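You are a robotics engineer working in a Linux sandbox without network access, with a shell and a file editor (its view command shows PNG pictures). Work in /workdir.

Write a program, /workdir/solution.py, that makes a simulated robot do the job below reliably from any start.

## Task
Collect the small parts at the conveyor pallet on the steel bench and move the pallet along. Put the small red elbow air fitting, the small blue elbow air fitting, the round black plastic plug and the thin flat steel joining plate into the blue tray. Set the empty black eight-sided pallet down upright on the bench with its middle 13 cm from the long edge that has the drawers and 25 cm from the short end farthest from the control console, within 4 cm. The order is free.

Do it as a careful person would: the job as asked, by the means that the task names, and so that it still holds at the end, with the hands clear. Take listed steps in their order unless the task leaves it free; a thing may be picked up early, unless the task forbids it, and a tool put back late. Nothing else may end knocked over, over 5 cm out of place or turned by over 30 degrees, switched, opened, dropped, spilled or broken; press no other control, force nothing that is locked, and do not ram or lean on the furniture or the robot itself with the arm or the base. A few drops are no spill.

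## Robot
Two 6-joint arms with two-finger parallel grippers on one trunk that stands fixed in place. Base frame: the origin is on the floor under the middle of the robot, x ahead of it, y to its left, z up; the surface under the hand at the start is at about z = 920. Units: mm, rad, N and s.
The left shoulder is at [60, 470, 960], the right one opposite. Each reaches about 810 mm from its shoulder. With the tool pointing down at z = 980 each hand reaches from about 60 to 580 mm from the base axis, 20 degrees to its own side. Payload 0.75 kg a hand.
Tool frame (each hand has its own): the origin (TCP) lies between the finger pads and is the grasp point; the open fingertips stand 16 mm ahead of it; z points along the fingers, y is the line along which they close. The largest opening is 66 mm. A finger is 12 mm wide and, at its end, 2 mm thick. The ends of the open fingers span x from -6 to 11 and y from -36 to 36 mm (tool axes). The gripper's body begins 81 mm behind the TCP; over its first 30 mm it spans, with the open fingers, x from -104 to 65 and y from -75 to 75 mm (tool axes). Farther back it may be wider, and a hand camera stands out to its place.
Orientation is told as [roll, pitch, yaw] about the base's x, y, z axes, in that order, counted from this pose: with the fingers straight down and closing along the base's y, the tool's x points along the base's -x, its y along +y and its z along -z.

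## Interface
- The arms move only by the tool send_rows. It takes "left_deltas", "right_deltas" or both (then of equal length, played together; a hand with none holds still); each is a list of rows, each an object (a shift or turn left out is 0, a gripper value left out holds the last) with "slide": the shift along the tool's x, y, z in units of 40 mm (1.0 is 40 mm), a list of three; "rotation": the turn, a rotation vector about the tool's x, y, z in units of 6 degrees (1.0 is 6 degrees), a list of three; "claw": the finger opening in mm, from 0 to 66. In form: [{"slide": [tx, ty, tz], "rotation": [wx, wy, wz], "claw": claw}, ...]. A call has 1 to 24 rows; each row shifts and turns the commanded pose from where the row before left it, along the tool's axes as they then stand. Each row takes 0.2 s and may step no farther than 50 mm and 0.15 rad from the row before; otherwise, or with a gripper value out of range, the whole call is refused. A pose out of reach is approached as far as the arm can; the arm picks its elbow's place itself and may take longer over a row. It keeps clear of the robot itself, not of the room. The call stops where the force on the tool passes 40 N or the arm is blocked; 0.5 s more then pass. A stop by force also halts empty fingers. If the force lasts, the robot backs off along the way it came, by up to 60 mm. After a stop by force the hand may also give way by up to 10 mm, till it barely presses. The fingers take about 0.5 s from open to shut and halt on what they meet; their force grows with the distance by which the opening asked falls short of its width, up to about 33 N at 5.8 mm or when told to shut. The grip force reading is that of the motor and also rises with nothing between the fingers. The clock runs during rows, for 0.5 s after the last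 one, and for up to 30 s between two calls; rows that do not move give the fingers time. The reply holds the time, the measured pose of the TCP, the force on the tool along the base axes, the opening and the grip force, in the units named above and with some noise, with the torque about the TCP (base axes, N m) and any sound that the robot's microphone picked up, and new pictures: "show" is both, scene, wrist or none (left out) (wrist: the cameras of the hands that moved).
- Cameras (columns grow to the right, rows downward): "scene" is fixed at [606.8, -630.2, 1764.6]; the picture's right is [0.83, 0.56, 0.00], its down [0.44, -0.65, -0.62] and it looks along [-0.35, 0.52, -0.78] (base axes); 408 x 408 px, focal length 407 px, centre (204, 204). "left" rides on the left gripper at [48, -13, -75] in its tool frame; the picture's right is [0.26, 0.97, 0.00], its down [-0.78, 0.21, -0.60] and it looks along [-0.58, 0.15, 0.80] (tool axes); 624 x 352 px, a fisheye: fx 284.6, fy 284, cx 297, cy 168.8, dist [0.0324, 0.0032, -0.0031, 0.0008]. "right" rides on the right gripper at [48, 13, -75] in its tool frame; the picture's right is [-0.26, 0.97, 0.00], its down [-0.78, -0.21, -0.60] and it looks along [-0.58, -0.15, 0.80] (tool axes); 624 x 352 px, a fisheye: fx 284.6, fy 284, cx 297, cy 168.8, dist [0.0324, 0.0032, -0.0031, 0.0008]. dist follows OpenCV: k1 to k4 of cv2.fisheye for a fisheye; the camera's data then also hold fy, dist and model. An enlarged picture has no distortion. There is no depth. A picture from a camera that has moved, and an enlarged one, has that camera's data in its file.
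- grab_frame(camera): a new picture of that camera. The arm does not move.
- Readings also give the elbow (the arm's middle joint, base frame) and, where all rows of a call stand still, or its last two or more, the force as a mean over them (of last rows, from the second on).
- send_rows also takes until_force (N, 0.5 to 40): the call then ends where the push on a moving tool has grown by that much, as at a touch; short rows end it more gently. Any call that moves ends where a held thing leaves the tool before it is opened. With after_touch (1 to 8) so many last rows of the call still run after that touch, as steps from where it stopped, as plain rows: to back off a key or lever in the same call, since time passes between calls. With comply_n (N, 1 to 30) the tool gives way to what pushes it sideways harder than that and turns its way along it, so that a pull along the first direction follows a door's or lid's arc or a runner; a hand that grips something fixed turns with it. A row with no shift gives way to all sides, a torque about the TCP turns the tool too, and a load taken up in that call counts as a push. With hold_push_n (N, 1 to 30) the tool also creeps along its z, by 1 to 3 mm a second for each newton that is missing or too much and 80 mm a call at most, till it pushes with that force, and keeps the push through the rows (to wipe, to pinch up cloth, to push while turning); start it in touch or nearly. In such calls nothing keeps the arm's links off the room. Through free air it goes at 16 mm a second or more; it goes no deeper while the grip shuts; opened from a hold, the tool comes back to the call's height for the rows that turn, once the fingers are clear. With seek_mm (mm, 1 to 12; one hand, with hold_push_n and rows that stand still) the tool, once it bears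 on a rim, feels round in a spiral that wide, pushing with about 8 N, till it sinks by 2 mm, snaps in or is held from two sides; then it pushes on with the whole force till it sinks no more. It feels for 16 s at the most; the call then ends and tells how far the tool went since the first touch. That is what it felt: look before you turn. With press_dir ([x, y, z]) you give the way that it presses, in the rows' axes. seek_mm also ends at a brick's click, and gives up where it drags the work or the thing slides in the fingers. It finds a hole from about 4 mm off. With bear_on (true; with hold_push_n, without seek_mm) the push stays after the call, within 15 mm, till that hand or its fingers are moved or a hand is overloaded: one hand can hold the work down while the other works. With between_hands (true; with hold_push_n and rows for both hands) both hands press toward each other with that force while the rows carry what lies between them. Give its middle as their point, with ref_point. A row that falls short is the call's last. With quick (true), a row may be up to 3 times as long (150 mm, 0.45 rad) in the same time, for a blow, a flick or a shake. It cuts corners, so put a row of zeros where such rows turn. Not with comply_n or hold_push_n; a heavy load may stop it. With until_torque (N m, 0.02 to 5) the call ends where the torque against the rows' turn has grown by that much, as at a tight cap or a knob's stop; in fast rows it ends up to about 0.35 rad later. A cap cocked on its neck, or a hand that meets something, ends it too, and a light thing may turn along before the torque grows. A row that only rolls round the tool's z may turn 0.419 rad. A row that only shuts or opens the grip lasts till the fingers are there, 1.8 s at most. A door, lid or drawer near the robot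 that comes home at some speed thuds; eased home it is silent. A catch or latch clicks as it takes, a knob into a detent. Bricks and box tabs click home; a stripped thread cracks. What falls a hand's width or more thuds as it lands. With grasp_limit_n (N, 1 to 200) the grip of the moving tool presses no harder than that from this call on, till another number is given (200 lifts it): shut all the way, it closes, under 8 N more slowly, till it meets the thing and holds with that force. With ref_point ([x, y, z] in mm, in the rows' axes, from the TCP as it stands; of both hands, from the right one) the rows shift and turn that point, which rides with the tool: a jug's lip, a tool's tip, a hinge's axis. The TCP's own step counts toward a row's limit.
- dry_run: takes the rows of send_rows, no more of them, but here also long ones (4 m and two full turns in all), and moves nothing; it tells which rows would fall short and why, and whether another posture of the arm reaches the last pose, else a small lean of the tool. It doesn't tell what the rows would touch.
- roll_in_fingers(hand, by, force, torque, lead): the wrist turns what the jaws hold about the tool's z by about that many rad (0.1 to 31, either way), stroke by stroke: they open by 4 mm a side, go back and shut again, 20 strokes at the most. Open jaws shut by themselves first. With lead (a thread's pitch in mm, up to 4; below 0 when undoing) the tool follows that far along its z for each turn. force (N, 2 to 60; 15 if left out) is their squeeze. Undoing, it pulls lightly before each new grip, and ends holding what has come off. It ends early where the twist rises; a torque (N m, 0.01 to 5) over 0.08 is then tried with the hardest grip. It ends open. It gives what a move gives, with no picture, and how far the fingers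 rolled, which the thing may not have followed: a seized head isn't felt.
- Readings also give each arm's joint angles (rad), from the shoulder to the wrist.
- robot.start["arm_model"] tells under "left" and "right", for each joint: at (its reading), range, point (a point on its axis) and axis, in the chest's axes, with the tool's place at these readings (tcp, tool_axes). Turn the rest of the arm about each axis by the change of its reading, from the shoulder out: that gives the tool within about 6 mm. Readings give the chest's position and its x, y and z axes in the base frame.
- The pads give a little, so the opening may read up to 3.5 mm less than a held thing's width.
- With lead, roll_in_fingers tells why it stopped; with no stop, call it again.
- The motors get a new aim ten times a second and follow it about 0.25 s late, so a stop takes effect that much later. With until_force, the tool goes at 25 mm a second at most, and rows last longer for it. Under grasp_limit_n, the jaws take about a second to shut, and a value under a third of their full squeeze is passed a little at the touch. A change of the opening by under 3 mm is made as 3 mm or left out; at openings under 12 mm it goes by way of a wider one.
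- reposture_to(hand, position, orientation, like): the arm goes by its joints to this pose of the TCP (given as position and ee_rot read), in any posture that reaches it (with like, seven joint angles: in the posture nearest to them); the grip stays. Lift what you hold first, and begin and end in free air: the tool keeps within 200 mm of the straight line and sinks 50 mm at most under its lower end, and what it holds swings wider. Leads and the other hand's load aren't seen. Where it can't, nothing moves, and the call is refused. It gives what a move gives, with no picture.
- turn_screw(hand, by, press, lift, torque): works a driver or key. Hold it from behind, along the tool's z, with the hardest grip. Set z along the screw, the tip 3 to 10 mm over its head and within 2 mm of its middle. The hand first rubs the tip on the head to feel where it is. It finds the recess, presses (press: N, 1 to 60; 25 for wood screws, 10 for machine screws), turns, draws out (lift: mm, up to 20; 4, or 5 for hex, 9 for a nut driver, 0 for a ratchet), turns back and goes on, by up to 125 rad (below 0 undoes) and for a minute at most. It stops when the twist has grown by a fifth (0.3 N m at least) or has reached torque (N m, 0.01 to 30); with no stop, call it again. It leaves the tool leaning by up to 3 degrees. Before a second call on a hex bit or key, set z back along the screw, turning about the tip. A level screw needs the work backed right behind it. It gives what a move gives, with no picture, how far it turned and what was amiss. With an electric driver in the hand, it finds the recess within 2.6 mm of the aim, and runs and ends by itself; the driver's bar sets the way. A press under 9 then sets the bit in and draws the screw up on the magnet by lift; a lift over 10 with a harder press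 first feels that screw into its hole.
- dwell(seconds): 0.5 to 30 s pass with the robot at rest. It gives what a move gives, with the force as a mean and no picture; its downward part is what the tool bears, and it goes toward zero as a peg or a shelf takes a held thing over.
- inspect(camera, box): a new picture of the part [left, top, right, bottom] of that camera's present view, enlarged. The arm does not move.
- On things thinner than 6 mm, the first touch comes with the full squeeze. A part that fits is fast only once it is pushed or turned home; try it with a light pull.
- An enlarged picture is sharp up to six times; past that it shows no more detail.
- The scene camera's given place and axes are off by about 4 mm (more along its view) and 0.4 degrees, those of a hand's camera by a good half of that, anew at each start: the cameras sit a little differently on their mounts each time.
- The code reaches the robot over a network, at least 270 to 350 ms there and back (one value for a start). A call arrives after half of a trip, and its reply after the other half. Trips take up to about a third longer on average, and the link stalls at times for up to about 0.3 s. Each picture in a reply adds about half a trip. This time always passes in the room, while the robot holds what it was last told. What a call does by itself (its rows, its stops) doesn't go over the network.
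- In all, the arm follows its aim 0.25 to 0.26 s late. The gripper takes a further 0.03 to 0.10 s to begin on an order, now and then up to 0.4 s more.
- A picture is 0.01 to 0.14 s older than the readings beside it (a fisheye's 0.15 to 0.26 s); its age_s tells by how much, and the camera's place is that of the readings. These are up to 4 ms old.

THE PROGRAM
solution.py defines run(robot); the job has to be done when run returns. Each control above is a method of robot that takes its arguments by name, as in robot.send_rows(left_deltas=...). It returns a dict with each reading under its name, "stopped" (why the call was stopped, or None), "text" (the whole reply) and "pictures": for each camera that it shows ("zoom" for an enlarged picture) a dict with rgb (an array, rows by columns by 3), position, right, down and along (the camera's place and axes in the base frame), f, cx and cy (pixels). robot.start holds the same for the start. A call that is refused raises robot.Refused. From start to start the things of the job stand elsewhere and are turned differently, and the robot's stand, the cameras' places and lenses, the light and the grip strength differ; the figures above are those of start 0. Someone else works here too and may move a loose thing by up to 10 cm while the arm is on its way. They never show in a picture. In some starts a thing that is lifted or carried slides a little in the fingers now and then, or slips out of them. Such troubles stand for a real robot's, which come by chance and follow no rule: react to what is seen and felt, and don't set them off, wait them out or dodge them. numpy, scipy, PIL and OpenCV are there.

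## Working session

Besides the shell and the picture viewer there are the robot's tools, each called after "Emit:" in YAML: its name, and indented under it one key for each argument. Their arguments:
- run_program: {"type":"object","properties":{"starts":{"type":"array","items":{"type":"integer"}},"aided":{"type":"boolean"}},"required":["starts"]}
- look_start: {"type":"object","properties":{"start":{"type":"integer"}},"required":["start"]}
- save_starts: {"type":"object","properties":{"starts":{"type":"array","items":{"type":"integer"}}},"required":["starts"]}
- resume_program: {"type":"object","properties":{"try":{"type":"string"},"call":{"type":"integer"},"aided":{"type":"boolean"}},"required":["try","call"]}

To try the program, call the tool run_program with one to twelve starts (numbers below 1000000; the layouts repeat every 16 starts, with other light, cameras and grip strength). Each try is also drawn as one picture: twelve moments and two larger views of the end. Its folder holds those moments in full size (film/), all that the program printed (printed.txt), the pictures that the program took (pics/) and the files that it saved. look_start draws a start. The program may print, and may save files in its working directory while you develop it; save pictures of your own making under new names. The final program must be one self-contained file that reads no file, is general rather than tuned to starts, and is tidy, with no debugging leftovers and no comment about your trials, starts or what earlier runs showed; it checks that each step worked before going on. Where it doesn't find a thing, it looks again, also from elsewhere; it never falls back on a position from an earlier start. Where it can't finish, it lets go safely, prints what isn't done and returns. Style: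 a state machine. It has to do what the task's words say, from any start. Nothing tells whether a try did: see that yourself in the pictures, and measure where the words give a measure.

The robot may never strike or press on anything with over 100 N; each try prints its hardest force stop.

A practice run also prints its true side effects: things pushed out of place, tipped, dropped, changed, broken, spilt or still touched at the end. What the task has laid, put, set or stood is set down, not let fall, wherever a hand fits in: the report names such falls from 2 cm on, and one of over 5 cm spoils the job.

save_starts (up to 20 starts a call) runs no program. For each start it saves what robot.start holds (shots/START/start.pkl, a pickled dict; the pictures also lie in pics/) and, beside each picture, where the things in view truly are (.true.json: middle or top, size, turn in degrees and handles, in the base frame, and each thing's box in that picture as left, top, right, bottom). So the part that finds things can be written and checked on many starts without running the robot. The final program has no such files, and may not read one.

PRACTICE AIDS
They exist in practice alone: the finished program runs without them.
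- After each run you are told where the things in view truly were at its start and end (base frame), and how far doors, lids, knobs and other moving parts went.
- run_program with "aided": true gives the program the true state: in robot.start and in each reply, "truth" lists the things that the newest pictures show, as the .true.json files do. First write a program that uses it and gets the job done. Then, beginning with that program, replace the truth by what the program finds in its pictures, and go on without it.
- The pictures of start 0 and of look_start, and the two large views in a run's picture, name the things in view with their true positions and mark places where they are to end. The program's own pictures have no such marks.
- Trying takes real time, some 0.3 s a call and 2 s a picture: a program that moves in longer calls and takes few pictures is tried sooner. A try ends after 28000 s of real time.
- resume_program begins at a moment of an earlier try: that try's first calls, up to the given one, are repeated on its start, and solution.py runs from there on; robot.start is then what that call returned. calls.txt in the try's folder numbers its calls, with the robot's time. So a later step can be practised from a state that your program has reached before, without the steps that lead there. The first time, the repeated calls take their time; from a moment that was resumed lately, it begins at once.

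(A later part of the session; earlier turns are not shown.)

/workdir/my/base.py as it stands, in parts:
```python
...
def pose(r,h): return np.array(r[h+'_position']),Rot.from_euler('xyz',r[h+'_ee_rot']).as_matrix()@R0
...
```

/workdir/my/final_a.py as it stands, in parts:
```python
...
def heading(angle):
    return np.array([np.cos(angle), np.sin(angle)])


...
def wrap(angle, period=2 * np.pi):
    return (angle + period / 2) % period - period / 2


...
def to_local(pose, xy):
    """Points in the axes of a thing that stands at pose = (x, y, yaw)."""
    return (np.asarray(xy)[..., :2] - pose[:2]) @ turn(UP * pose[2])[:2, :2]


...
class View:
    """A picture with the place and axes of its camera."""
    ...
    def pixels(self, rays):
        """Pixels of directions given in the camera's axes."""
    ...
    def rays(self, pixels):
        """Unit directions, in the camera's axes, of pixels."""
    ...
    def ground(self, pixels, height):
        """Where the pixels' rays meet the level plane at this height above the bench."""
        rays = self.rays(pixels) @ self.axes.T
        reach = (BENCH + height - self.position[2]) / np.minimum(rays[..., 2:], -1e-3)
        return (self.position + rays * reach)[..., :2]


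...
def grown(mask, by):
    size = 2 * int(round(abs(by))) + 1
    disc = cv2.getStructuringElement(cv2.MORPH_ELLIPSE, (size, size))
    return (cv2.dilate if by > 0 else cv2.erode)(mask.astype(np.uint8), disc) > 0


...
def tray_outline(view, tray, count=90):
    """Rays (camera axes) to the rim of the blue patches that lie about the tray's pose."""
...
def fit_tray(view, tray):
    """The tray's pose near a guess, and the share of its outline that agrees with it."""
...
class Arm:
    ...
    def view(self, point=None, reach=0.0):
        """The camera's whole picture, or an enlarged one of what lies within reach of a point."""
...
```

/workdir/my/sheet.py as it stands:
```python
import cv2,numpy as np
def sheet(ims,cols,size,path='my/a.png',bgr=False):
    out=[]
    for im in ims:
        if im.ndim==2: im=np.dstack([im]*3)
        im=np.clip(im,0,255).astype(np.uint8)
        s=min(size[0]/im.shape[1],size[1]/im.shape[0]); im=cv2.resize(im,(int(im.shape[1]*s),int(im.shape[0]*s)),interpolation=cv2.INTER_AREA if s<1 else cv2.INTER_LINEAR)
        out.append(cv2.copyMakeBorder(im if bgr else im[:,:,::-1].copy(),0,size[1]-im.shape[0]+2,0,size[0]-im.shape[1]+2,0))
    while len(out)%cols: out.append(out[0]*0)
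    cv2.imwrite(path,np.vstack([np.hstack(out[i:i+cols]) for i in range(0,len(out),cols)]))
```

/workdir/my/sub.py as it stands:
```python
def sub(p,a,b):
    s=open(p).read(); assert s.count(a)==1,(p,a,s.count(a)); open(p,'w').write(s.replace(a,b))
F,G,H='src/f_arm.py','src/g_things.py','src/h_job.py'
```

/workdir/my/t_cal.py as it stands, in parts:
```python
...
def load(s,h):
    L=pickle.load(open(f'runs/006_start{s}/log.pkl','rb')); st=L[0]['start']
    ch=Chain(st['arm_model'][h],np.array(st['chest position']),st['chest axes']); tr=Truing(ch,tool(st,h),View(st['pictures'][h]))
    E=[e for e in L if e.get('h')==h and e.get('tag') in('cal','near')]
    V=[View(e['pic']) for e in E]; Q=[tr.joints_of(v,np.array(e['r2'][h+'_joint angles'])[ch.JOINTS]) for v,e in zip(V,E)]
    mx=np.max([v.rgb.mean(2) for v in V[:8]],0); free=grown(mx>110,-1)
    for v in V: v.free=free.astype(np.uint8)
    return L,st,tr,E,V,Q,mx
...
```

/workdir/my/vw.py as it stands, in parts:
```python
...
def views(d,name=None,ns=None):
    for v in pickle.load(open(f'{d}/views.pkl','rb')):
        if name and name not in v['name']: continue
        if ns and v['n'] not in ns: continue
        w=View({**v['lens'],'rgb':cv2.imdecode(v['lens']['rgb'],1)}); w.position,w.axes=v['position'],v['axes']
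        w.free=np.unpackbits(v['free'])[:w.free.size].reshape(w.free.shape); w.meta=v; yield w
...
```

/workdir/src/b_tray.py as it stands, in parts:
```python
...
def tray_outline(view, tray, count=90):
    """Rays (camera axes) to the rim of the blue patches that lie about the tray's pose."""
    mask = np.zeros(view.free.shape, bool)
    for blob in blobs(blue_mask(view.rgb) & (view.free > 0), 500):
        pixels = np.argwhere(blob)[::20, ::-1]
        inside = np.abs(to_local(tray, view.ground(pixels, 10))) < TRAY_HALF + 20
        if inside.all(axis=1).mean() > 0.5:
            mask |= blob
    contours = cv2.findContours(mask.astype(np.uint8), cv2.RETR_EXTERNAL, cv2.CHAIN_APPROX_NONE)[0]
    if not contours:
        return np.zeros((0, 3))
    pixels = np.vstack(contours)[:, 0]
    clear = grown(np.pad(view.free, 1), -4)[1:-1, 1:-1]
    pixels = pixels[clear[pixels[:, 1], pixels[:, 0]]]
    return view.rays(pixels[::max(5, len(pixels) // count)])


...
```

Emit:
run_program:
  starts: [1263,1178,412,413,414,416]
  aided: true

```text
start 1263: the program ran to its end; ended at 1252 s after 798 calls; force stops 0; side effects: plastic plug was let fall 3 cm into its place; joining plate was let fall 4 cm into its place; picture: runs/021_start1263/film.png
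truly, at the start (base frame, mm): air fitting middle [530.0, 236.0, 991.0], turned 67.0 degrees; hub tray middle [455.0, -40.0, 931.0], turned 180.0 degrees; air fitting middle [409.0, -300.0, 927.0], turned -60.0 degrees; plastic plug middle [324.0, -276.0, 923.0], turned 46.0 degrees; joining plate middle [417.0, -226.0, 921.0], turned 62.0 degrees; conveyor pallet middle [528.0, 239.0, 952.0], turned 67.0 degrees; bench front strip top [425.0, -400.0, 920.0], turned 180.0 degrees; fittings drawer middle [448.0, -180.0, 783.0], slid to 0.0 (shut 0.0, open 320.0)
truly, at the end (base frame, mm): air fitting middle [331.0, 11.0, 931.0], turned 26.0 degrees; hub tray middle [455.0, -40.0, 931.0], turned 180.0 degrees; air fitting middle [456.0, -91.0, 931.0], turned 92.0 degrees; plastic plug middle [344.0, -126.0, 927.0], turned -57.0 degrees; joining plate middle [386.0, -101.0, 925.0], turned -90.0 degrees; conveyor pallet middle [433.0, 347.0, 952.0], turned 67.0 degrees; bench front strip top [425.0, -400.0, 920.0], turned 180.0 degrees; jog button middle [596.0, -645.0, 1001.0], slid to -0.0 (shut 0.0, open 4.0); reset button middle [596.0, -707.0, 1001.0], slid to -0.0 (shut 0.0, open 4.0); stop button middle [596.0, -584.0, 1001.0], slid to -0.0 (shut 0.0, open 4.0); start button middle [596.0, -522.0, 1001.0], slid to -0.0 (shut 0.0, open 4.0)
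truly, parts that move: fittings drawer slides from 0 (shut) to 320 (open) mm: 0 at the start, 0 to 0 on the way, 0 at the end; start button slides from 0 (shut) to 4 (open) mm: -0 at the start, -0 to -0 on the way, -0 at the end; speed switch turns from 0 (shut) to 90 (open) degrees: 0 at the start, 0 to 0 on the way, 0 at the end; stop button slides from 0 (shut) to 4 (open) mm: -0 at the start, -0 to -0 on the way, -0 at the end; mode switch turns from 0 (shut) to 90 (open) degrees: 0 at the start, 0 to 0 on the way, 0 at the end; tools drawer slides from 0 (shut) to 320 (open) mm: 0 at the start, 0 to 0 on the way, 0 at the end; jog button slides from 0 (shut) to 4 (open) mm: -0 at the start, -0 to -0 on the way, -0 at the end; reset button slides from 0 (shut) to 4 (open) mm: -0 at the start, -0 to -0 on the way, -0 at the end
carry: dropped the plastic plug at depth 18
search: the plastic plug is not to be found
search: the plastic plug is not to be found
carry: dropped the joining plate at depth 14
carry: dropped the blue fitting at depth -15
carry: dropped the red fitting at depth 4
Not done: the plastic plug
calls 798 t 1252 cpu 124

start 1178: the program ran to its end; ended at 1146 s after 735 calls; force stops 0; side effects: none; picture: runs/021_start1178/film.png
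truly, at the start (base frame, mm): air fitting middle [424.0, 228.0, 991.0], turned -110.0 degrees; hub tray middle [405.0, -90.0, 931.0], turned 180.0 degrees; air fitting middle [345.0, -326.0, 927.0], turned -48.0 degrees; plastic plug middle [398.0, -308.0, 923.0], turned -133.0 degrees; joining plate middle [290.0, -272.0, 921.0], turned 156.0 degrees; conveyor pallet middle [426.0, 226.0, 952.0], turned -110.0 degrees; bench front strip top [375.0, -450.0, 920.0], turned 180.0 degrees; fittings drawer middle [398.0, -230.0, 783.0], slid to 0.0 (shut 0.0, open 320.0); tools drawer middle [398.0, 250.0, 783.0], slid to 0.0 (shut 0.0, open 320.0)
truly, at the end (base frame, mm): air fitting middle [375.0, -31.0, 931.0], turned -148.0 degrees; hub tray middle [404.0, -88.0, 931.0], turned 180.0 degrees; air fitting middle [296.0, -53.0, 931.0], turned -64.0 degrees; plastic plug middle [384.0, -146.0, 927.0], turned 19.0 degrees; joining plate middle [295.0, -126.0, 925.0], turned -180.0 degrees; conveyor pallet middle [384.0, 299.0, 952.0], turned -110.0 degrees; bench front strip top [375.0, -450.0, 920.0], turned 180.0 degrees; stop button middle [546.0, -634.0, 1001.0], slid to -0.0 (shut 0.0, open 4.0); push button middle [546.0, -818.0, 1001.0], slid to -0.0 (shut 0.0, open 4.0); mode switch middle [616.0, -657.0, 1005.0], turned to 0.0 degrees (shut 0.0, open 90.0); sponge middle [570.0, -475.0, 936.0]
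truly, parts that move: fittings drawer slides from 0 (shut) to 320 (open) mm: 0 at the start, 0 to 0 on the way, 0 at the end; tools drawer slides from 0 (shut) to 320 (open) mm: 0 at the start, 0 to 0 on the way, 0 at the end; start button slides from 0 (shut) to 4 (open) mm: -0 at the start, -0 to -0 on the way, -0 at the end; speed switch turns from 0 (shut) to 90 (open) degrees: 0 at the start, 0 to 0 on the way, 0 at the end; stop button slides from 0 (shut) to 4 (open) mm: -0 at the start, -0 to -0 on the way, -0 at the end; jog button slides from 0 (shut) to 4 (open) mm: -0 at the start, -0 to -0 on the way, -0 at the end; reset button slides from 0 (shut) to 4 (open) mm: -0 at the start, -0 to -0 on the way, -0 at the end; push button slides from 0 (shut) to 4 (open) mm: -0 at the start, -0 to -0 on the way, -0 at the end
carry: dropped the plastic plug at depth -13
aim: the plastic plug is no longer there
carry: dropped the joining plate at depth -9
aim: the blue fitting is no longer there
carry: dropped the blue fitting at depth -4
aim: the blue fitting is no longer there
search: the blue fitting is not to be found
carry: dropped the red fitting at depth -1
Not done: the blue fitting
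calls 735 t 1145 cpu 139

start 412: the program ran to its end; ended at 1271 s after 769 calls; force stops 0; side effects: air fitting was let fall 3 cm into its place; air fitting was let fall 5 cm into its place; picture: runs/021_start412/film.png
truly, at the start (base frame, mm): air fitting middle [527.0, 153.0, 991.0], turned -11.0 degrees; hub tray middle [505.0, -90.0, 931.0], turned -180.0 degrees; air fitting middle [562.0, -393.0, 927.0], turned -122.0 degrees; plastic plug middle [523.0, -307.0, 923.0], turned -39.0 degrees; joining plate middle [448.0, -368.0, 921.0], turned -135.0 degrees; conveyor pallet middle [529.0, 155.0, 952.0], turned -11.0 degrees; bench front strip top [475.0, -450.0, 920.0], turned -180.0 degrees; fittings drawer middle [498.0, -230.0, 783.0], slid to 0.0 (shut 0.0, open 320.0)
truly, at the end (base frame, mm): air fitting middle [450.0, 64.0, 935.0], turned 55.0 degrees; hub tray middle [505.0, -90.0, 931.0], turned 180.0 degrees; air fitting middle [499.0, -165.0, 931.0], turned -114.0 degrees; plastic plug middle [395.0, -146.0, 927.0], turned 42.0 degrees; joining plate middle [409.0, -168.0, 929.0], turned -101.0 degrees; conveyor pallet middle [481.0, 299.0, 952.0], turned -12.0 degrees; bench front strip top [475.0, -450.0, 920.0], turned -180.0 degrees
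truly, parts that move: fittings drawer slides from 0 (shut) to 320 (open) mm: 0 at the start, 0 to 0 on the way, 0 at the end; stop button slides from 0 (shut) to 4 (open) mm: -0 at the start, -0 to -0 on the way, -0 at the end; jog button slides from 0 (shut) to 4 (open) mm: -0 at the start, -0 to -0 on the way, -0 at the end; start button slides from 0 (shut) to 4 (open) mm: -0 at the start, -0 to -0 on the way, -0 at the end; speed switch turns from 0 (shut) to 90 (open) degrees: 0 at the start, 0 to 0 on the way, 0 at the end; mode switch turns from 0 (shut) to 90 (open) degrees: 0 at the start, 0 to 0 on the way, 0 at the end; tools drawer slides from 0 (shut) to 320 (open) mm: 0 at the start, 0 to 0 on the way, 0 at the end; gate switch turns from 0 (shut) to 90 (open) degrees: 0 at the start, 0 to 0 on the way, 0 at the end
carry: dropped the plastic plug at depth -1
carry: dropped the joining plate at depth 19
carry: dropped the blue fitting at depth 14
carry: dropped the red fitting at depth 6
aim: the red fitting does not stay put
aim: the red fitting does not stay put
aim: the red fitting does not stay put
aim: the red fitting does not stay put
aim: the red fitting does not stay put
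search: the plastic plug is not to be found
search: the plastic plug is not to be found
Not done: the plastic plug, the red fitting
calls 769 t 1271 cpu 205

start 413: the program ran to its end; ended at 1263 s after 783 calls; force stops 0; side effects: air fitting was let fall 4 cm into its place; picture: runs/021_start413/film.png
truly, at the start (base frame, mm): air fitting middle [421.0, 207.0, 991.0], turned 148.0 degrees; hub tray middle [405.0, -90.0, 931.0], turned 180.0 degrees; air fitting middle [498.0, -293.0, 927.0], turned 129.0 degrees; plastic plug middle [365.0, -265.0, 923.0], turned 158.0 degrees; joining plate middle [342.0, -363.0, 921.0], turned 94.0 degrees; conveyor pallet middle [418.0, 206.0, 952.0], turned 148.0 degrees; bench front strip top [375.0, -450.0, 920.0], turned 180.0 degrees; fittings drawer middle [398.0, -230.0, 783.0], slid to 0.0 (shut 0.0, open 320.0)
truly, at the end (base frame, mm): air fitting middle [297.0, -32.0, 931.0], turned -154.0 degrees; hub tray middle [405.0, -91.0, 931.0], turned 180.0 degrees; air fitting middle [514.0, -178.0, 931.0], turned -44.0 degrees; plastic plug middle [363.0, -149.0, 927.0], turned -36.0 degrees; joining plate middle [318.0, -226.0, 933.0], turned 179.0 degrees; conveyor pallet middle [383.0, 298.0, 952.0], turned 147.0 degrees; bench front strip top [375.0, -450.0, 920.0], turned 180.0 degrees; stop button middle [546.0, -634.0, 1001.0], slid to -0.0 (shut 0.0, open 4.0); start button middle [546.0, -572.0, 1001.0], slid to -0.0 (shut 0.0, open 4.0); jog button middle [546.0, -695.0, 1001.0], slid to -0.0 (shut 0.0, open 4.0); reset button middle [546.0, -757.0, 1001.0], slid to -0.0 (shut 0.0, open 4.0); push button middle [546.0, -818.0, 1001.0], slid to -0.0 (shut 0.0, open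 4.0); mode switch middle [616.0, -657.0, 1005.0], turned to 0.0 degrees (shut 0.0, open 90.0); speed switch middle [616.0, -580.0, 1005.0], turned to 0.0 degrees (shut 0.0, open 90.0); gate switch middle [616.0, -734.0, 1005.0], turned to 0.0 degrees (shut 0.0, open 90.0); sponge middle [570.0, -475.0, 936.0]
truly, parts that move: fittings drawer slides from 0 (shut) to 320 (open) mm: 0 at the start, 0 to 0 on the way, 0 at the end; stop button slides from 0 (shut) to 4 (open) mm: -0 at the start, -0 to -0 on the way, -0 at the end; start button slides from 0 (shut) to 4 (open) mm: -0 at the start, -0 to -0 on the way, -0 at the end; mode switch turns from 0 (shut) to 90 (open) degrees: 0 at the start, 0 to 0 on the way, 0 at the end; speed switch turns from 0 (shut) to 90 (open) degrees: 0 at the start, 0 to 0 on the way, 0 at the end; gate switch turns from 0 (shut) to 90 (open) degrees: 0 at the start, 0 to 0 on the way, 0 at the end; tools drawer slides from 0 (shut) to 320 (open) mm: 0 at the start, 0 to 0 on the way, 0 at the end; jog button slides from 0 (shut) to 4 (open) mm: -0 at the start, -0 to -0 on the way, -0 at the end
carry: dropped the plastic plug at depth -9
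aim: the plastic plug is no longer there
carry: dropped the joining plate at depth -4
search: the joining plate is not to be found
search: the joining plate is not to be found
carry: dropped the blue fitting at depth 14
carry: dropped the red fitting at depth -17
Not done: the joining plate
calls 783 t 1263 cpu 158

start 414: the program ran to its end; ended at 1777 s after 950 calls; force stops 0; side effects: air fitting was let fall 4 cm into its place; plastic plug was let fall 5 cm into its place; picture: runs/021_start414/film.png
truly, at the start (base frame, mm): air fitting middle [510.0, 211.0, 991.0], turned -65.0 degrees; hub tray middle [488.0, -73.0, 931.0], turned -91.0 degrees; air fitting middle [543.0, -306.0, 927.0], turned 100.0 degrees; plastic plug middle [315.0, -200.0, 923.0], turned 61.0 degrees; joining plate middle [391.0, -284.0, 921.0], turned 39.0 degrees; conveyor pallet middle [513.0, 211.0, 952.0], turned -65.0 degrees; bench front strip top [425.0, -400.0, 920.0], turned -180.0 degrees; fittings drawer middle [448.0, -180.0, 783.0], slid to 0.0 (shut 0.0, open 320.0)
truly, at the end (base frame, mm): air fitting middle [420.0, 41.0, 938.0], turned 132.0 degrees; hub tray middle [488.0, -73.0, 931.0], turned -91.0 degrees; air fitting middle [533.0, -141.0, 931.0], turned 83.0 degrees; plastic plug middle [398.0, -167.0, 927.0], turned 30.0 degrees; joining plate middle [428.0, -156.0, 925.0], turned -172.0 degrees; conveyor pallet middle [513.0, 211.0, 952.0], turned -65.0 degrees; bench front strip top [425.0, -400.0, 920.0], turned -180.0 degrees; jog button middle [596.0, -645.0, 1001.0], slid to -0.0 (shut 0.0, open 4.0); stop button middle [596.0, -583.0, 1001.0], slid to -0.0 (shut 0.0, open 4.0); start button middle [596.0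, -522.0, 1001.0], slid to -0.0 (shut 0.0, open 4.0); push button middle [596.0, -768.0, 1001.0], slid to -0.0 (shut 0.0, open 4.0)
truly, parts that move: fittings drawer slides from 0 (shut) to 320 (open) mm: 0 at the start, 0 to 0 on the way, 0 at the end; jog button slides from 0 (shut) to 4 (open) mm: -0 at the start, -0 to -0 on the way, -0 at the end; stop button slides from 0 (shut) to 4 (open) mm: -0 at the start, -0 to -0 on the way, -0 at the end; reset button slides from 0 (shut) to 4 (open) mm: -0 at the start, -0 to -0 on the way, -0 at the end; start button slides from 0 (shut) to 4 (open) mm: -0 at the start, -0 to -0 on the way, -0 at the end; speed switch turns from 0 (shut) to 90 (open) degrees: 0 at the start, 0 to 0 on the way, 0 at the end; mode switch turns from 0 (shut) to 90 (open) degrees: 0 at the start, 0 to 0 on the way, 0 at the end; tools drawer slides from 0 (shut) to 320 (open) mm: 0 at the start, 0 to 0 on the way, 0 at the end
aim: the plastic plug is no longer there
carry: dropped the plastic plug at depth 19
search: the plastic plug is not to be found
search: the plastic plug is not to be found
carry: dropped the joining plate at depth -16
aim: the joining plate is no longer there
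carry: dropped the blue fitting at depth 13
carry: dropped the red fitting at depth 20
search: the red fitting is not to be found
search: the red fitting is not to be found
search: the pallet is not empty
search: the pallet is not empty
search: the pallet is not empty
search: the pallet is not empty
search: the pallet is not empty
search: the pallet is not empty
Not done: the plastic plug, the red fitting, the pallet
calls 950 t 1777 cpu 352

start 416: the program ran to its end; ended at 1058 s after 654 calls; force stops 0; side effects: air fitting was let fall 5 cm into its place; plastic plug was let fall 3 cm into its place; picture: runs/021_start416/film.png
truly, at the start (base frame, mm): air fitting middle [370.0, 102.0, 991.0], turned -154.0 degrees; hub tray middle [455.0, -140.0, 931.0], turned -180.0 degrees; air fitting middle [552.0, -365.0, 927.0], turned 151.0 degrees; plastic plug middle [330.0, -458.0, 923.0], turned -82.0 degrees; joining plate middle [449.0, -415.0, 921.0], turned -120.0 degrees; conveyor pallet middle [370.0, 99.0, 952.0], turned -154.0 degrees; bench front strip top [425.0, -500.0, 920.0], turned -180.0 degrees; fittings drawer middle [448.0, -280.0, 783.0], slid to 0.0 (shut 0.0, open 320.0)
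truly, at the end (base frame, mm): air fitting middle [375.0, -132.0, 931.0], turned -11.0 degrees; hub tray middle [455.0, -140.0, 931.0], turned 180.0 degrees; air fitting middle [389.0, -195.0, 931.0], turned -74.0 degrees; plastic plug middle [346.0, -228.0, 927.0], turned -44.0 degrees; joining plate middle [433.0, -177.0, 925.0], turned -145.0 degrees; conveyor pallet middle [431.0, 246.0, 952.0], turned -155.0 degrees; bench front strip top [425.0, -500.0, 920.0], turned -180.0 degrees; start button middle [596.0, -622.0, 1001.0], slid to -0.0 (shut 0.0, open 4.0); reset button middle [596.0, -807.0, 1001.0], slid to -0.0 (shut 0.0, open 4.0)
truly, parts that move: fittings drawer slides from 0 (shut) to 320 (open) mm: 0 at the start, 0 to 0 on the way, 0 at the end; start button slides from 0 (shut) to 4 (open) mm: -0 at the start, -0 to -0 on the way, -0 at the end; stop button slides from 0 (shut) to 4 (open) mm: -0 at the start, -0 to -0 on the way, -0 at the end; jog button slides from 0 (shut) to 4 (open) mm: -0 at the start, -0 to -0 on the way, -0 at the end; reset button slides from 0 (shut) to 4 (open) mm: -0 at the start, -0 to -0 on the way, -0 at the end; speed switch turns from 0 (shut) to 90 (open) degrees: 0 at the start, 0 to 0 on the way, 0 at the end; tools drawer slides from 0 (shut) to 320 (open) mm: 0 at the start, 0 to 0 on the way, 0 at the end; mode switch turns from 0 (shut) to 90 (open) degrees: 0 at the start, 0 to 0 on the way, 0 at the end
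carry: dropped the plastic plug at depth 22
search: the plastic plug is not to be found
search: the plastic plug is not to be found
carry: dropped the joining plate at depth -18
carry: dropped the blue fitting at depth 20
carry: dropped the red fitting at depth 22
Not done: the plastic plug
calls 654 t 1058 cpu 101
```

```bash
cd /workdir; cat my/vw.py; cat my/lib.py | head -30; for p in "1263 plug" "416 plug" "414 plug" "413 plate" "412 red" "414 red" "1178 blue" "412 plug"; do set -- $p; echo "== $p"; python - $1 $2 <<'E'
import sys,re
L=[l for l in open(f'runs/021_start{sys.argv[1]}/log.txt') if 'nudge' not in l]
k=[i for i,l in enumerate(L) if 'dropped' in l and sys.argv[2] in l][0]
if sys.argv[1:]==['412','plug']: k=[i for i,l in enumerate(L) if 'none at' in l and 'plug' in l][0]-3
o=[l for l in L[k:] if sys.argv[2] in l and ('matches' in l or 'spot' in l)]
s=''
for l in o[:12]:
    n=re.match(r'\[(\d+)',l)[1]
    s+= (f' |{n} '+l[l.rindex('['):].strip()) if 'matches' in l else ' '+re.sub(r'\s+',' ',l.split(sys.argv[2])[1].replace('fitting','').strip())
print(s)
E
done
```

```text
exec(open('my/lib.py').read())
def views(d,name=None,ns=None):
    for v in pickle.load(open(f'{d}/views.pkl','rb')):
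        if name and name not in v['name']: continue
        if ns and v['n'] not in ns: continue
        w=View({**v['lens'],'rgb':cv2.imdecode(v['lens']['rgb'],1)}); w.position,w.axes=v['position'],v['axes']
        w.free=np.unpackbits(v['free'])[:w.free.size].reshape(w.free.shape); w.meta=v; yield w
if __name__=='__main__' and len(sys.argv)>2:
    V={v.meta['n']:v for v in views(sys.argv[1],None,[int(x) for x in sys.argv[2:]])}
    sheet([v.rgb*(0.6+0.4*v.free[...,None]) for v in V.values()],min(5,len(V)),(330,330))
import sys,pickle,time,glob; sys.path.insert(0,'my')
for f in sorted(glob.glob('src/[a-z]_*.py')): exec(open(f).read())
from sheet import sheet
np.set_printoptions(precision=1,suppress=True,linewidth=200)
def tool(r,h): return np.array(r[h+'_position']),Rotation.from_euler('xyz',r[h+'_ee_rot']).as_matrix()@FINGERS_DOWN
def TT(t): return {x['name']+('R' if x['name']=='air fitting' and x['centre'][2]>980 else ''):x for x in t}
def asview(d):
    v=View.__new__(View); v.__dict__=d; return v
== 1263 plug
 |158 [0.5] none at [ 350. -131.8] |162 [0.24] none at [ 327.8 -270.7] |166 [0.54] none at [ 350. -131.8] |169 [0.63] none at [ 350. -131.8] |186 [0.56] none at [ 338.6 -137.4] |191 [0.42] none at [290.6 71.6]
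== 416 plug
 |155 [0.56] none at [ 346.3 -225.2] |159 [0.14] none at [ 332.3 -455.2] |163 [0.57] none at [ 346.3 -225.2] |166 [0.59] none at [ 346.3 -225.2] |182 [0.56] none at [ 342.1 -222.9] |186 [0.6] none at [ 618.1 -231.9]
== 414 plug
 |166 [0.67] none at [ 392.6 -171.4] |170 [0.65] none at [ 321.9 -140.1] |174 [0.81] [ 394.1 -169.3 0. 1. ] base 0.0 err [-3.9 -2.3] |177 [0.66] none at [ 394.1 -169.3] |182 [0.66] none at [ 392.6 -171.4] |199 [0.66] none at [ 399.1 -169.4]
== 413 plate
 |263 [0.51] none at [ 317.7 -206.4] |267 [] none at [ 341.7 -365.8] |271 [0.6] [ 322.6 -225.5 171.9 1. ] base 0.0 err [ 4.6 -0.5] |275 [0.56] none at [ 322.6 -225.5] |278 [0.43] none at [ 317.7 -206.4] |294 [0.53] none at [ 314.9 -219.1]
== 412 red
 |328 [0.53] [457.5 58.9 58. 1. ] base 0.0 err [ 7.5 -5.1] |333 [0.43] none at [457.5 58.9] |336 [] none at [527. 151.5] |342 [0.62] [456.5 57.4 40. 1. ] base 0.0 err [ 6.5 -6.6] |346 [0.6] [456.3 57.7 46. 1. ] base 0.0 err [ 6.3 -6.3] |355 [0.51] [448.6 57. 192. -1. ] base 0.0 err [-1.4 -7. ]
== 414 red
 |638 [0.26] none at [484.1 64. ] |644 [] none at [510.5 202.5] |648 [0.34] none at [484.1 64. ] |651 [] none at [484.1 64. ] |667 [0.15] none at [417.8 34.8] |671 [0.31] none at [470. 90.]
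== 1178 blue
 |373 [0.85] [ 371.2 -229.7 344. 1. ] base 0.0 err [4.2 2.3] |377 [0.86] [ 372. -230.4 344. 1. ] base 0.0 err [5. 1.6] |386 [0.88] [ 371.9 -231.6 342. 1. ] base 0.0 err [4.9 0.4] |425 [0.8, 0.27] [295. -58.8 346. -1. ] base 0.0 err [-1. -4.8] |433 [0.29] none at [295. -58.8] |440 [0.24] none at [295. -58.8]
== 412 plug
 |523 [0.57] none at [ 400.7 -158.9] |527 [0.55] none at [ 400.7 -158.9] |530 [0.59] none at [ 400.7 -158.9] |547 [0.56] none at [ 385.1 -146.9] |551 [0.54] none at [ 340. -180.] |555 [0.42] none at [ 470. -180.]
```

```bash
cd /workdir; python - <<'E'
exec(open('my/vw.py').read())
ims=[]
for s,ns in ((1263,[158,166]),(416,[155,163]),(414,[166,174,638,648,667]),(413,[263,271,275,278]),(412,[328,346,355,523]),(1178,[425,433,440])):
    V={v.meta['n']:v for v in views(f'runs/021_start{s}',None,ns)}
    for n,v in V.items():
        im=cv2.resize(np.clip(v.rgb*(0.6+0.4*v.free[...,None]),0,255).astype(np.uint8),(320,320),interpolation=cv2.INTER_AREA); cv2.putText(im,f'{s} {n}',(2,14),0,0.5,(255,255,0),1); ims.append(im)
sheet(ims,5,(320,320))
E
```

```text
(no output)
```

View /workdir/my/a.png

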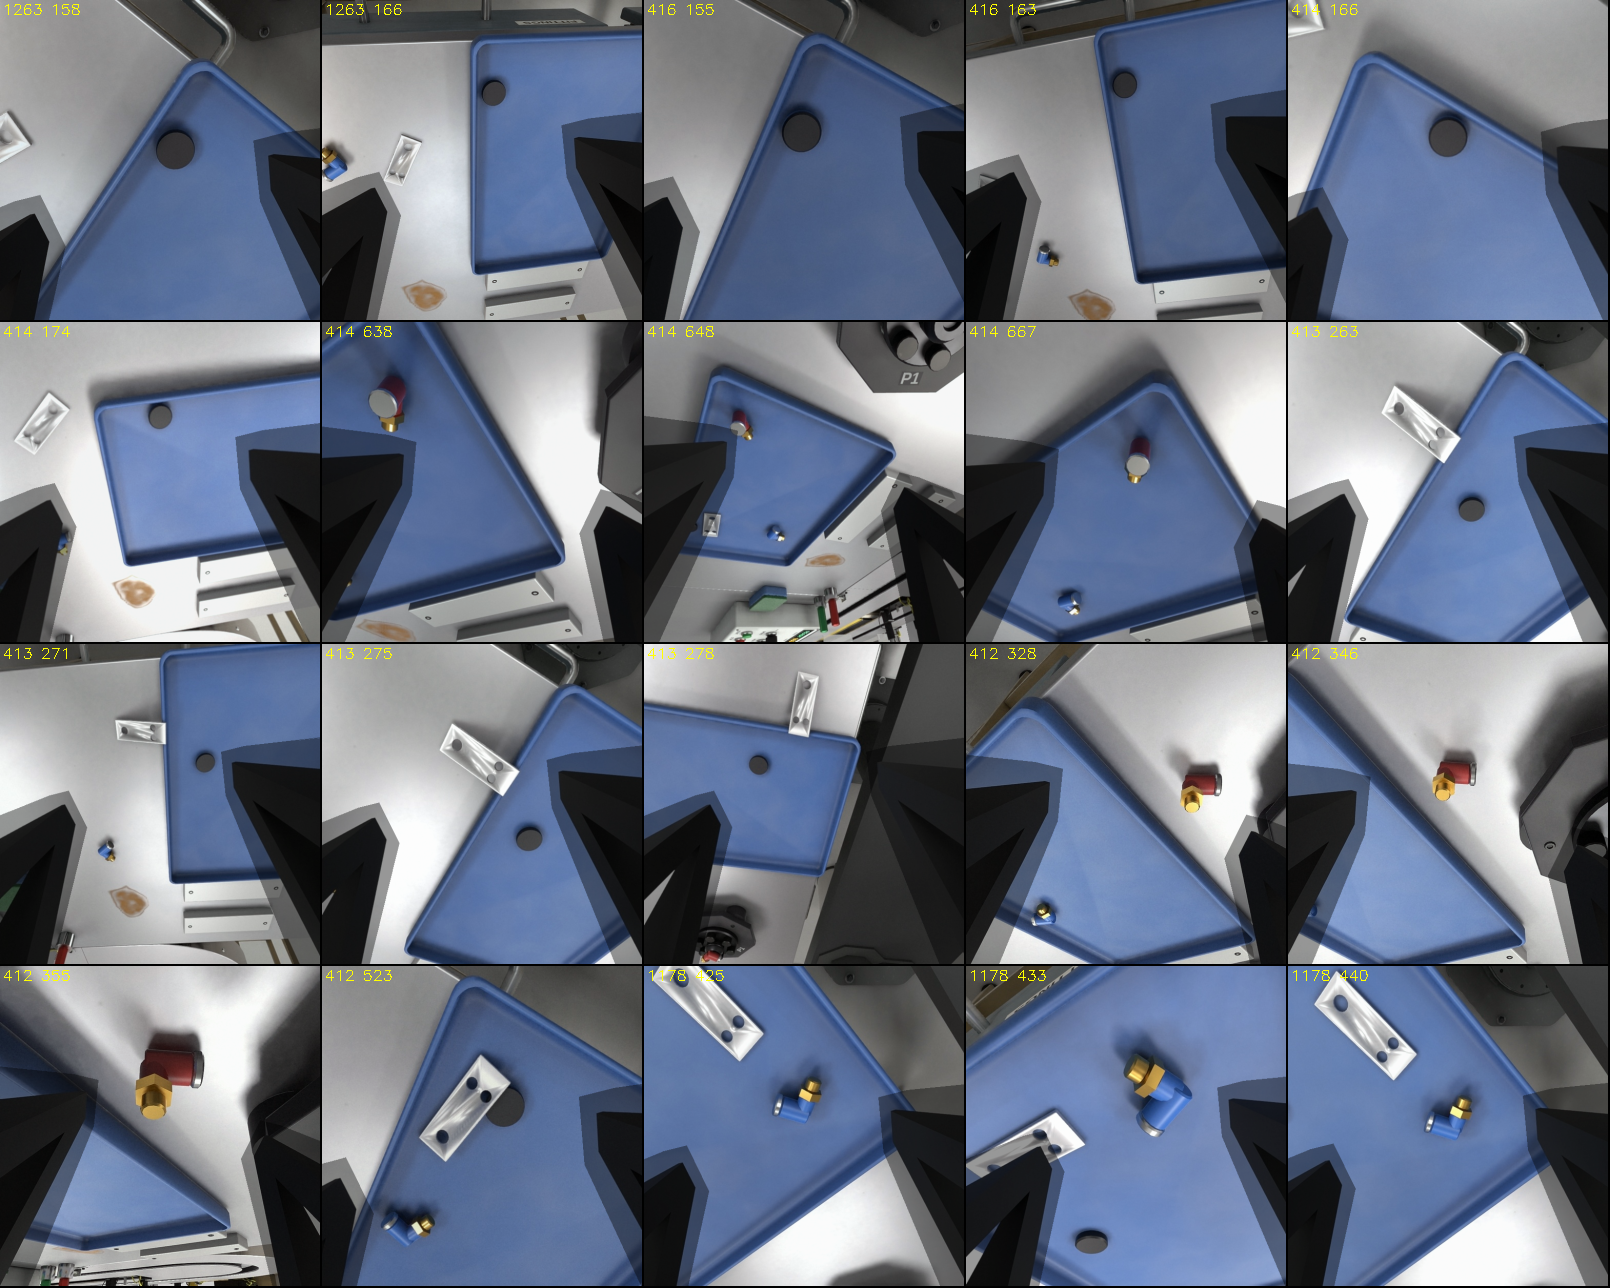

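```bash
cd /workdir; grep -v nudge runs/021_start1178/log.txt | awk -F'[][ ]' '$2>=395 && $2<=436' | cut -c1-150; cat > my/t_tray.py <<'E'
exec(open('my/lib.py').read())
def tviews(pat):
    for f in sorted(glob.glob(pat+'/trays.pkl')):
        for i,v in enumerate(pickle.load(open(f,'rb'))):
            w=View({**v['lens'],'rgb':cv2.imdecode(v['lens']['rgb'],1)}); w.position,w.axes=v['position'],v['axes']
            w.free=np.unpackbits(v['free'])[:w.free.size].reshape(w.free.shape); w.meta=v; w.id=f.split('/')[1][4:]+f':{i}'
            t=v['truth'][0]; w.true=np.r_[t['centre'][:2],np.radians(t['yaw'])]
            yield w
if __name__=='__main__' and len(sys.argv)>1:
    for w in tviews(sys.argv[1]):
        m=w.meta; tr,sh=fit_tray(w,m['tray']); e=tr-w.true; e[2]=np.degrees(wrap(e[2],np.pi)); b=m['tray']-w.true; b[2]=np.degrees(wrap(b[2],np.pi))
        if sh<0.6 or np.abs(e[:2]).max()>10 or np.abs(b[:2]).max()>12: print(w.id,m['arm'],'z %.0f'%(m['tip'][2]-920),'held' if m['held'] else '','before',b,'fit',e,'%.2f'%sh)
E
python my/t_tray.py 'runs/021*'
```

```text
[402 605s] glide [ 2.3 -1.9  0.6] w 25.9 z [46, 60, 57, 49, 32, 31, 31, 32]
[408 610s] track_tray [399.9 -90.3  -0.6]
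[408 610s] carry -> release
[408 610s] settle [ 1.7 -1.1  0. ] rot [ 0.2  0.  -0.2]
[415 619s] lower [0.7 0.8 3.6] z 6.3 rot [ 0.3 -0.2 -0.1] f [1.2, 0.1, 5.6]
[419 623s] ease z 10.3
[420 624s] fingers 44 -> 43.9 at [304.2 -47.4 930.7]
[422 629s] fingers 66 -> 65.9 at [ 304.9  -49.4 1046.9]
[422 629s] release -> search
[425 632s] matches the blue fitting [0.8, 0.27]
[425 632s] spot the blue fitting [295.  -58.8 346.   -1. ] base 0.0 err [-1.  -4.8]
[429 638s] track_tray [470.2 -84.8   0.4]
[429 638s] search -> aim
[429 638s] choose [289.5 -57.2 923.4] yaw -0.24 lean 0.2 roll 0.0 w 30.5 strain 0.2
[430 642s] settle [1.1 0.5 9.2] rot [ 0.8 -0.2 -0.4]
[433 645s] matches the blue fitting [0.29]
[433 645s] spot the blue fitting none at [295.  -58.8]
[433 645s] aim RAISED Trouble('the blue fitting is no longer there')
[434 647s] fingers 66 -> 65.9 at [290.5 -56.9 962.3]
[436 650s] fingers 66 -> 65.9 at [ 290.7  -57.4 1043. ]
[436 650s] recover -> choose
start1178:5 right z 29 held before [ 3.9  0.8 -0.6] fit [ 45.5  -7.7 -28.9] 0.09
start1178:9 right z 135  before [-4.1 -1.3 -0.6] fit [66.2  4.   0.3] 0.71
start1178:10 left z 132  before [66.2  4.2  0.4] fit [-4.2  0.2 -0.1] 0.81
start1178:11 left z 31 held before [-4.   0.3  0. ] fit [48.3  2.3  0.6] 0.52
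start1263:2 right z 36 held before [4.1 7.8 0.2] fit [ 11.8  47.8 -26.7] 0.11
start1263:3 right z 37 held before [-11.4  -8.5  -0.4] fit [-36.3  59.8 -25.8] 0.10
start1263:5 left z 35 held before [-0.4  6.6  0.4] fit [7.1 0.8 0.3] 0.55
start1263:6 left z 36 held before [-10.7 -10.1   0.4] fit [6.9 0.6 0.4] 0.49
start1263:9 right z 132  before [ 3.7  6.3 -0.2] fit [4.3 7.7 0.3] 0.55
start413:6 left z 32 held before [ 1.8 -3.7  0.1] fit [ 1.7 -2.4  0.1] 0.60
start414:2 right z 31 held before [-4.9 -1.8 -0.1] fit [26.2 -3.1 -1. ] 0.16
start416:1 right z 30 held before [-2.   4.7  0.8] fit [-29.2   4.6  -0.5] 0.36
```

```bash
cd /workdir; python - <<'E'
exec(open('my/t_tray.py').read())
ims=[]
for w in tviews('runs/021*'):
    if w.id not in ('start1178:5','start1178:9','start1178:11','start1263:2','start1263:9','start414:2','start416:1','start1263:5'): continue
    im=np.clip(w.rgb*(0.6+0.4*w.free[...,None]),0,255).astype(np.uint8).copy()
    r=tray_outline(w,w.meta['tray'],200)
    for p in w.pixels(r): cv2.circle(im,tuple(int(x) for x in p),2,(255,0,0),-1)
    cv2.putText(im,w.id,(2,14),0,0.5,(255,255,0),1); ims.append(im)
cv2.imwrite('my/a.png',np.vstack([np.hstack(ims[i:i+2]) for i in range(0,8,2)])[...,::-1])
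E
```

```text
(no output)
```

View /workdir/my/a.png

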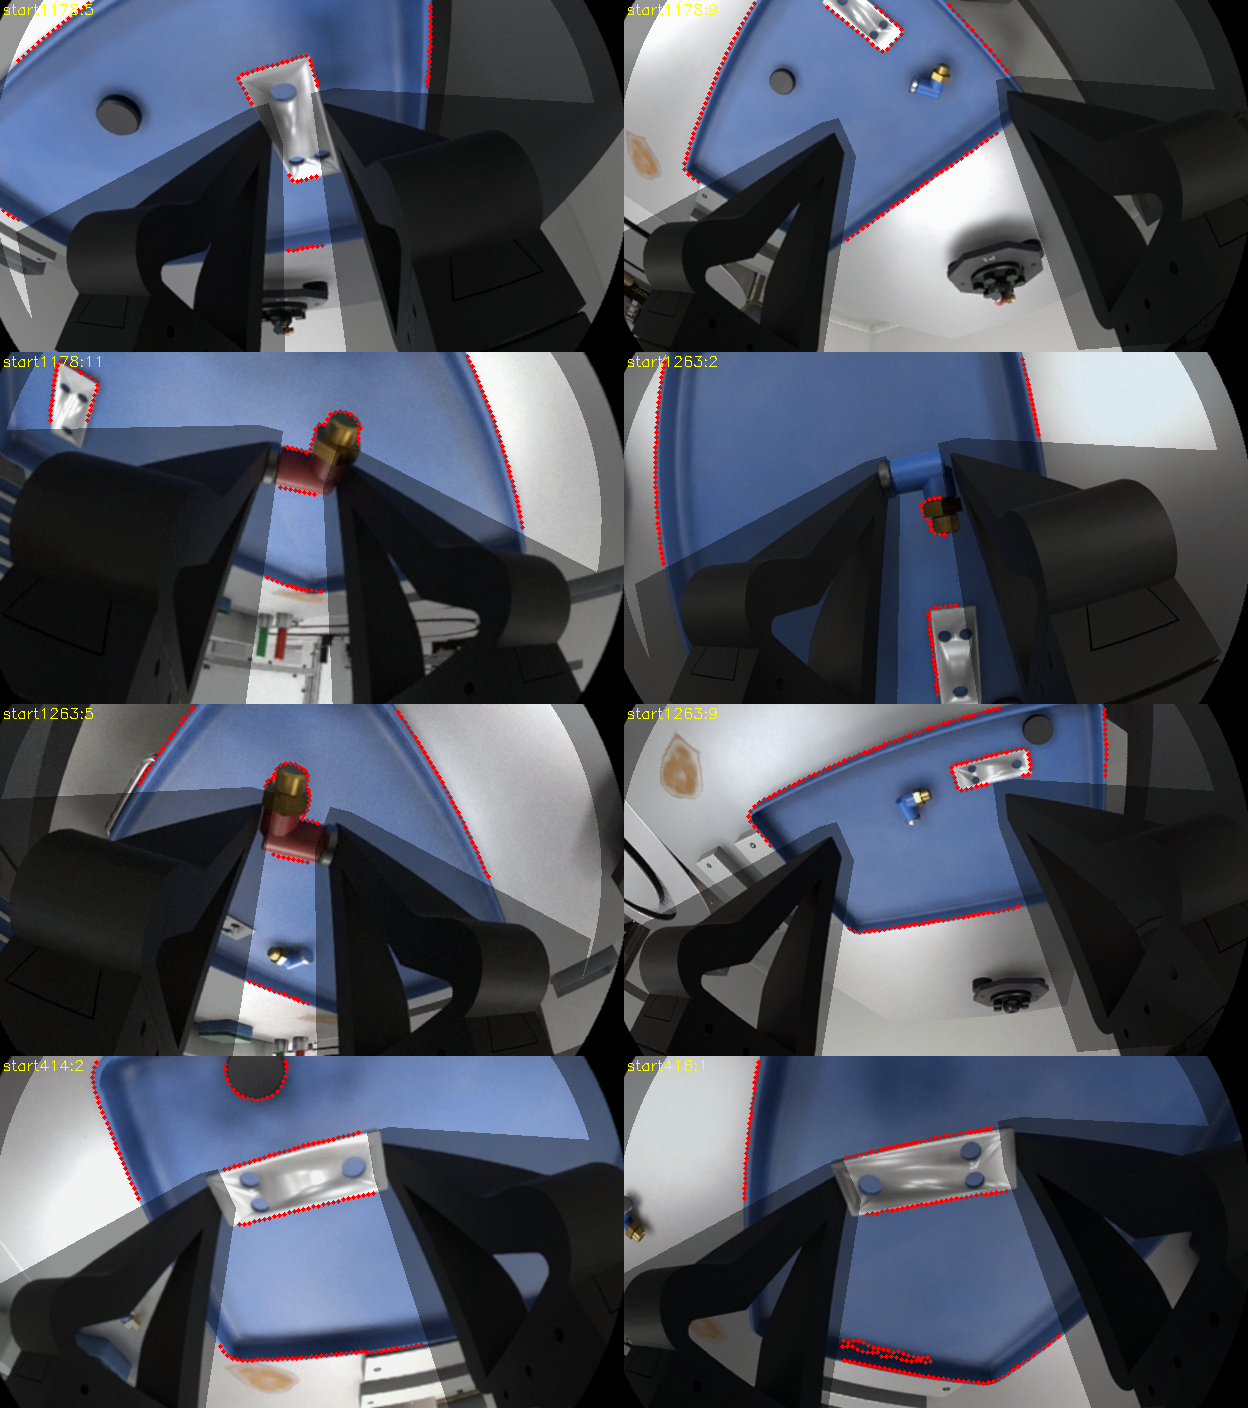

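```bash
cd /workdir; python - <<'E'
import sys; sys.path.insert(0,'my')
from sub import *
B='src/b_tray.py'
sub(B,'''    """Rays (camera axes) to the rim of the blue patches that lie about the tray's pose."""
''','''    """Rays (camera axes) to the outer rim of the blue patches that lie about the tray's pose."""
''')
sub(B,'''    clear = grown(np.pad(view.free, 1), -4)[1:-1, 1:-1]
    pixels = pixels[clear[pixels[:, 1], pixels[:, 0]]]
    return view.rays(pixels[::max(5, len(pixels) // count)])
''','''    places = view.ground(pixels, 15).astype(np.float32)
    hull = cv2.convexHull(places)
    outer = np.array([cv2.pointPolygonTest(hull, place.tolist(), True) < 12 for place in places])
    clear = grown(np.pad(view.free, 1), -4)[1:-1, 1:-1]
    pixels = pixels[outer & clear[pixels[:, 1], pixels[:, 0]]]
    return view.rays(pixels[::max(5, len(pixels) // count)])
''')
E
python my/t_tray.py 'runs/021*'; cat > my/t_tray2.py <<'E'
exec(open('my/t_tray.py').read().split("if __name__")[0])
rng=np.random.default_rng(0); res={True:[],False:[]}
for w in tviews(sys.argv[1]):
    ref,sh0=fit_tray(w,w.true.copy()); low=w.meta['tip'][2]<1000
    for k in range(4):
        g=w.true+np.r_[rng.uniform(30,100)*heading(rng.uniform(0,6.3)),rng.uniform(-.2,.2)]
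        tr,sh=fit_tray(w,g)
        e=np.linalg.norm(to_local(tr,w.meta['tip'])-to_local(w.true,w.meta['tip']))
        res[low].append((sh>=0.6,e,sh0,np.linalg.norm(to_local(ref,w.meta['tip'])-to_local(w.true,w.meta['tip']))))
for low,r in res.items():
    r=np.array(r); ok=r[:,0]>0
    print('low' if low else 'high',len(r),'accepted',ok.sum(),'wrong accepted',np.sort(r[ok&(r[:,1]>15),1]).round(),'| from truth: share',np.percentile(r[:,2],[0,5,25,50]).round(2).tolist(),'err',np.percentile(r[:,3],[50,90,100]))
E
python my/t_tray2.py 'runs/021*'
```

```text
start1178:10 left z 132  before [66.2  4.2  0.4] fit [-4.2  0.2 -0. ] 0.88
start1178:11 left z 31 held before [-4.   0.3  0. ] fit [48.5  2.3  0.6] 0.84
start1263:2 right z 36 held before [4.1 7.8 0.2] fit [95.   2.  -0.4] 0.64
start1263:3 right z 37 held before [-11.4  -8.5  -0.4] fit [-11.3   3.1  -0.4] 0.71
low 52 accepted 36 wrong accepted [ 32.  33.  48.  48.  49.  49.  87.  95.  95. 119.] | from truth: share [0.64, 0.64, 0.83, 0.92] err [ 6.6 74.5 94.7]
high 188 accepted 173 wrong accepted [162.] | from truth: share [0.66, 0.67, 0.86, 0.95] err [4.4 7.5 8.9]
```

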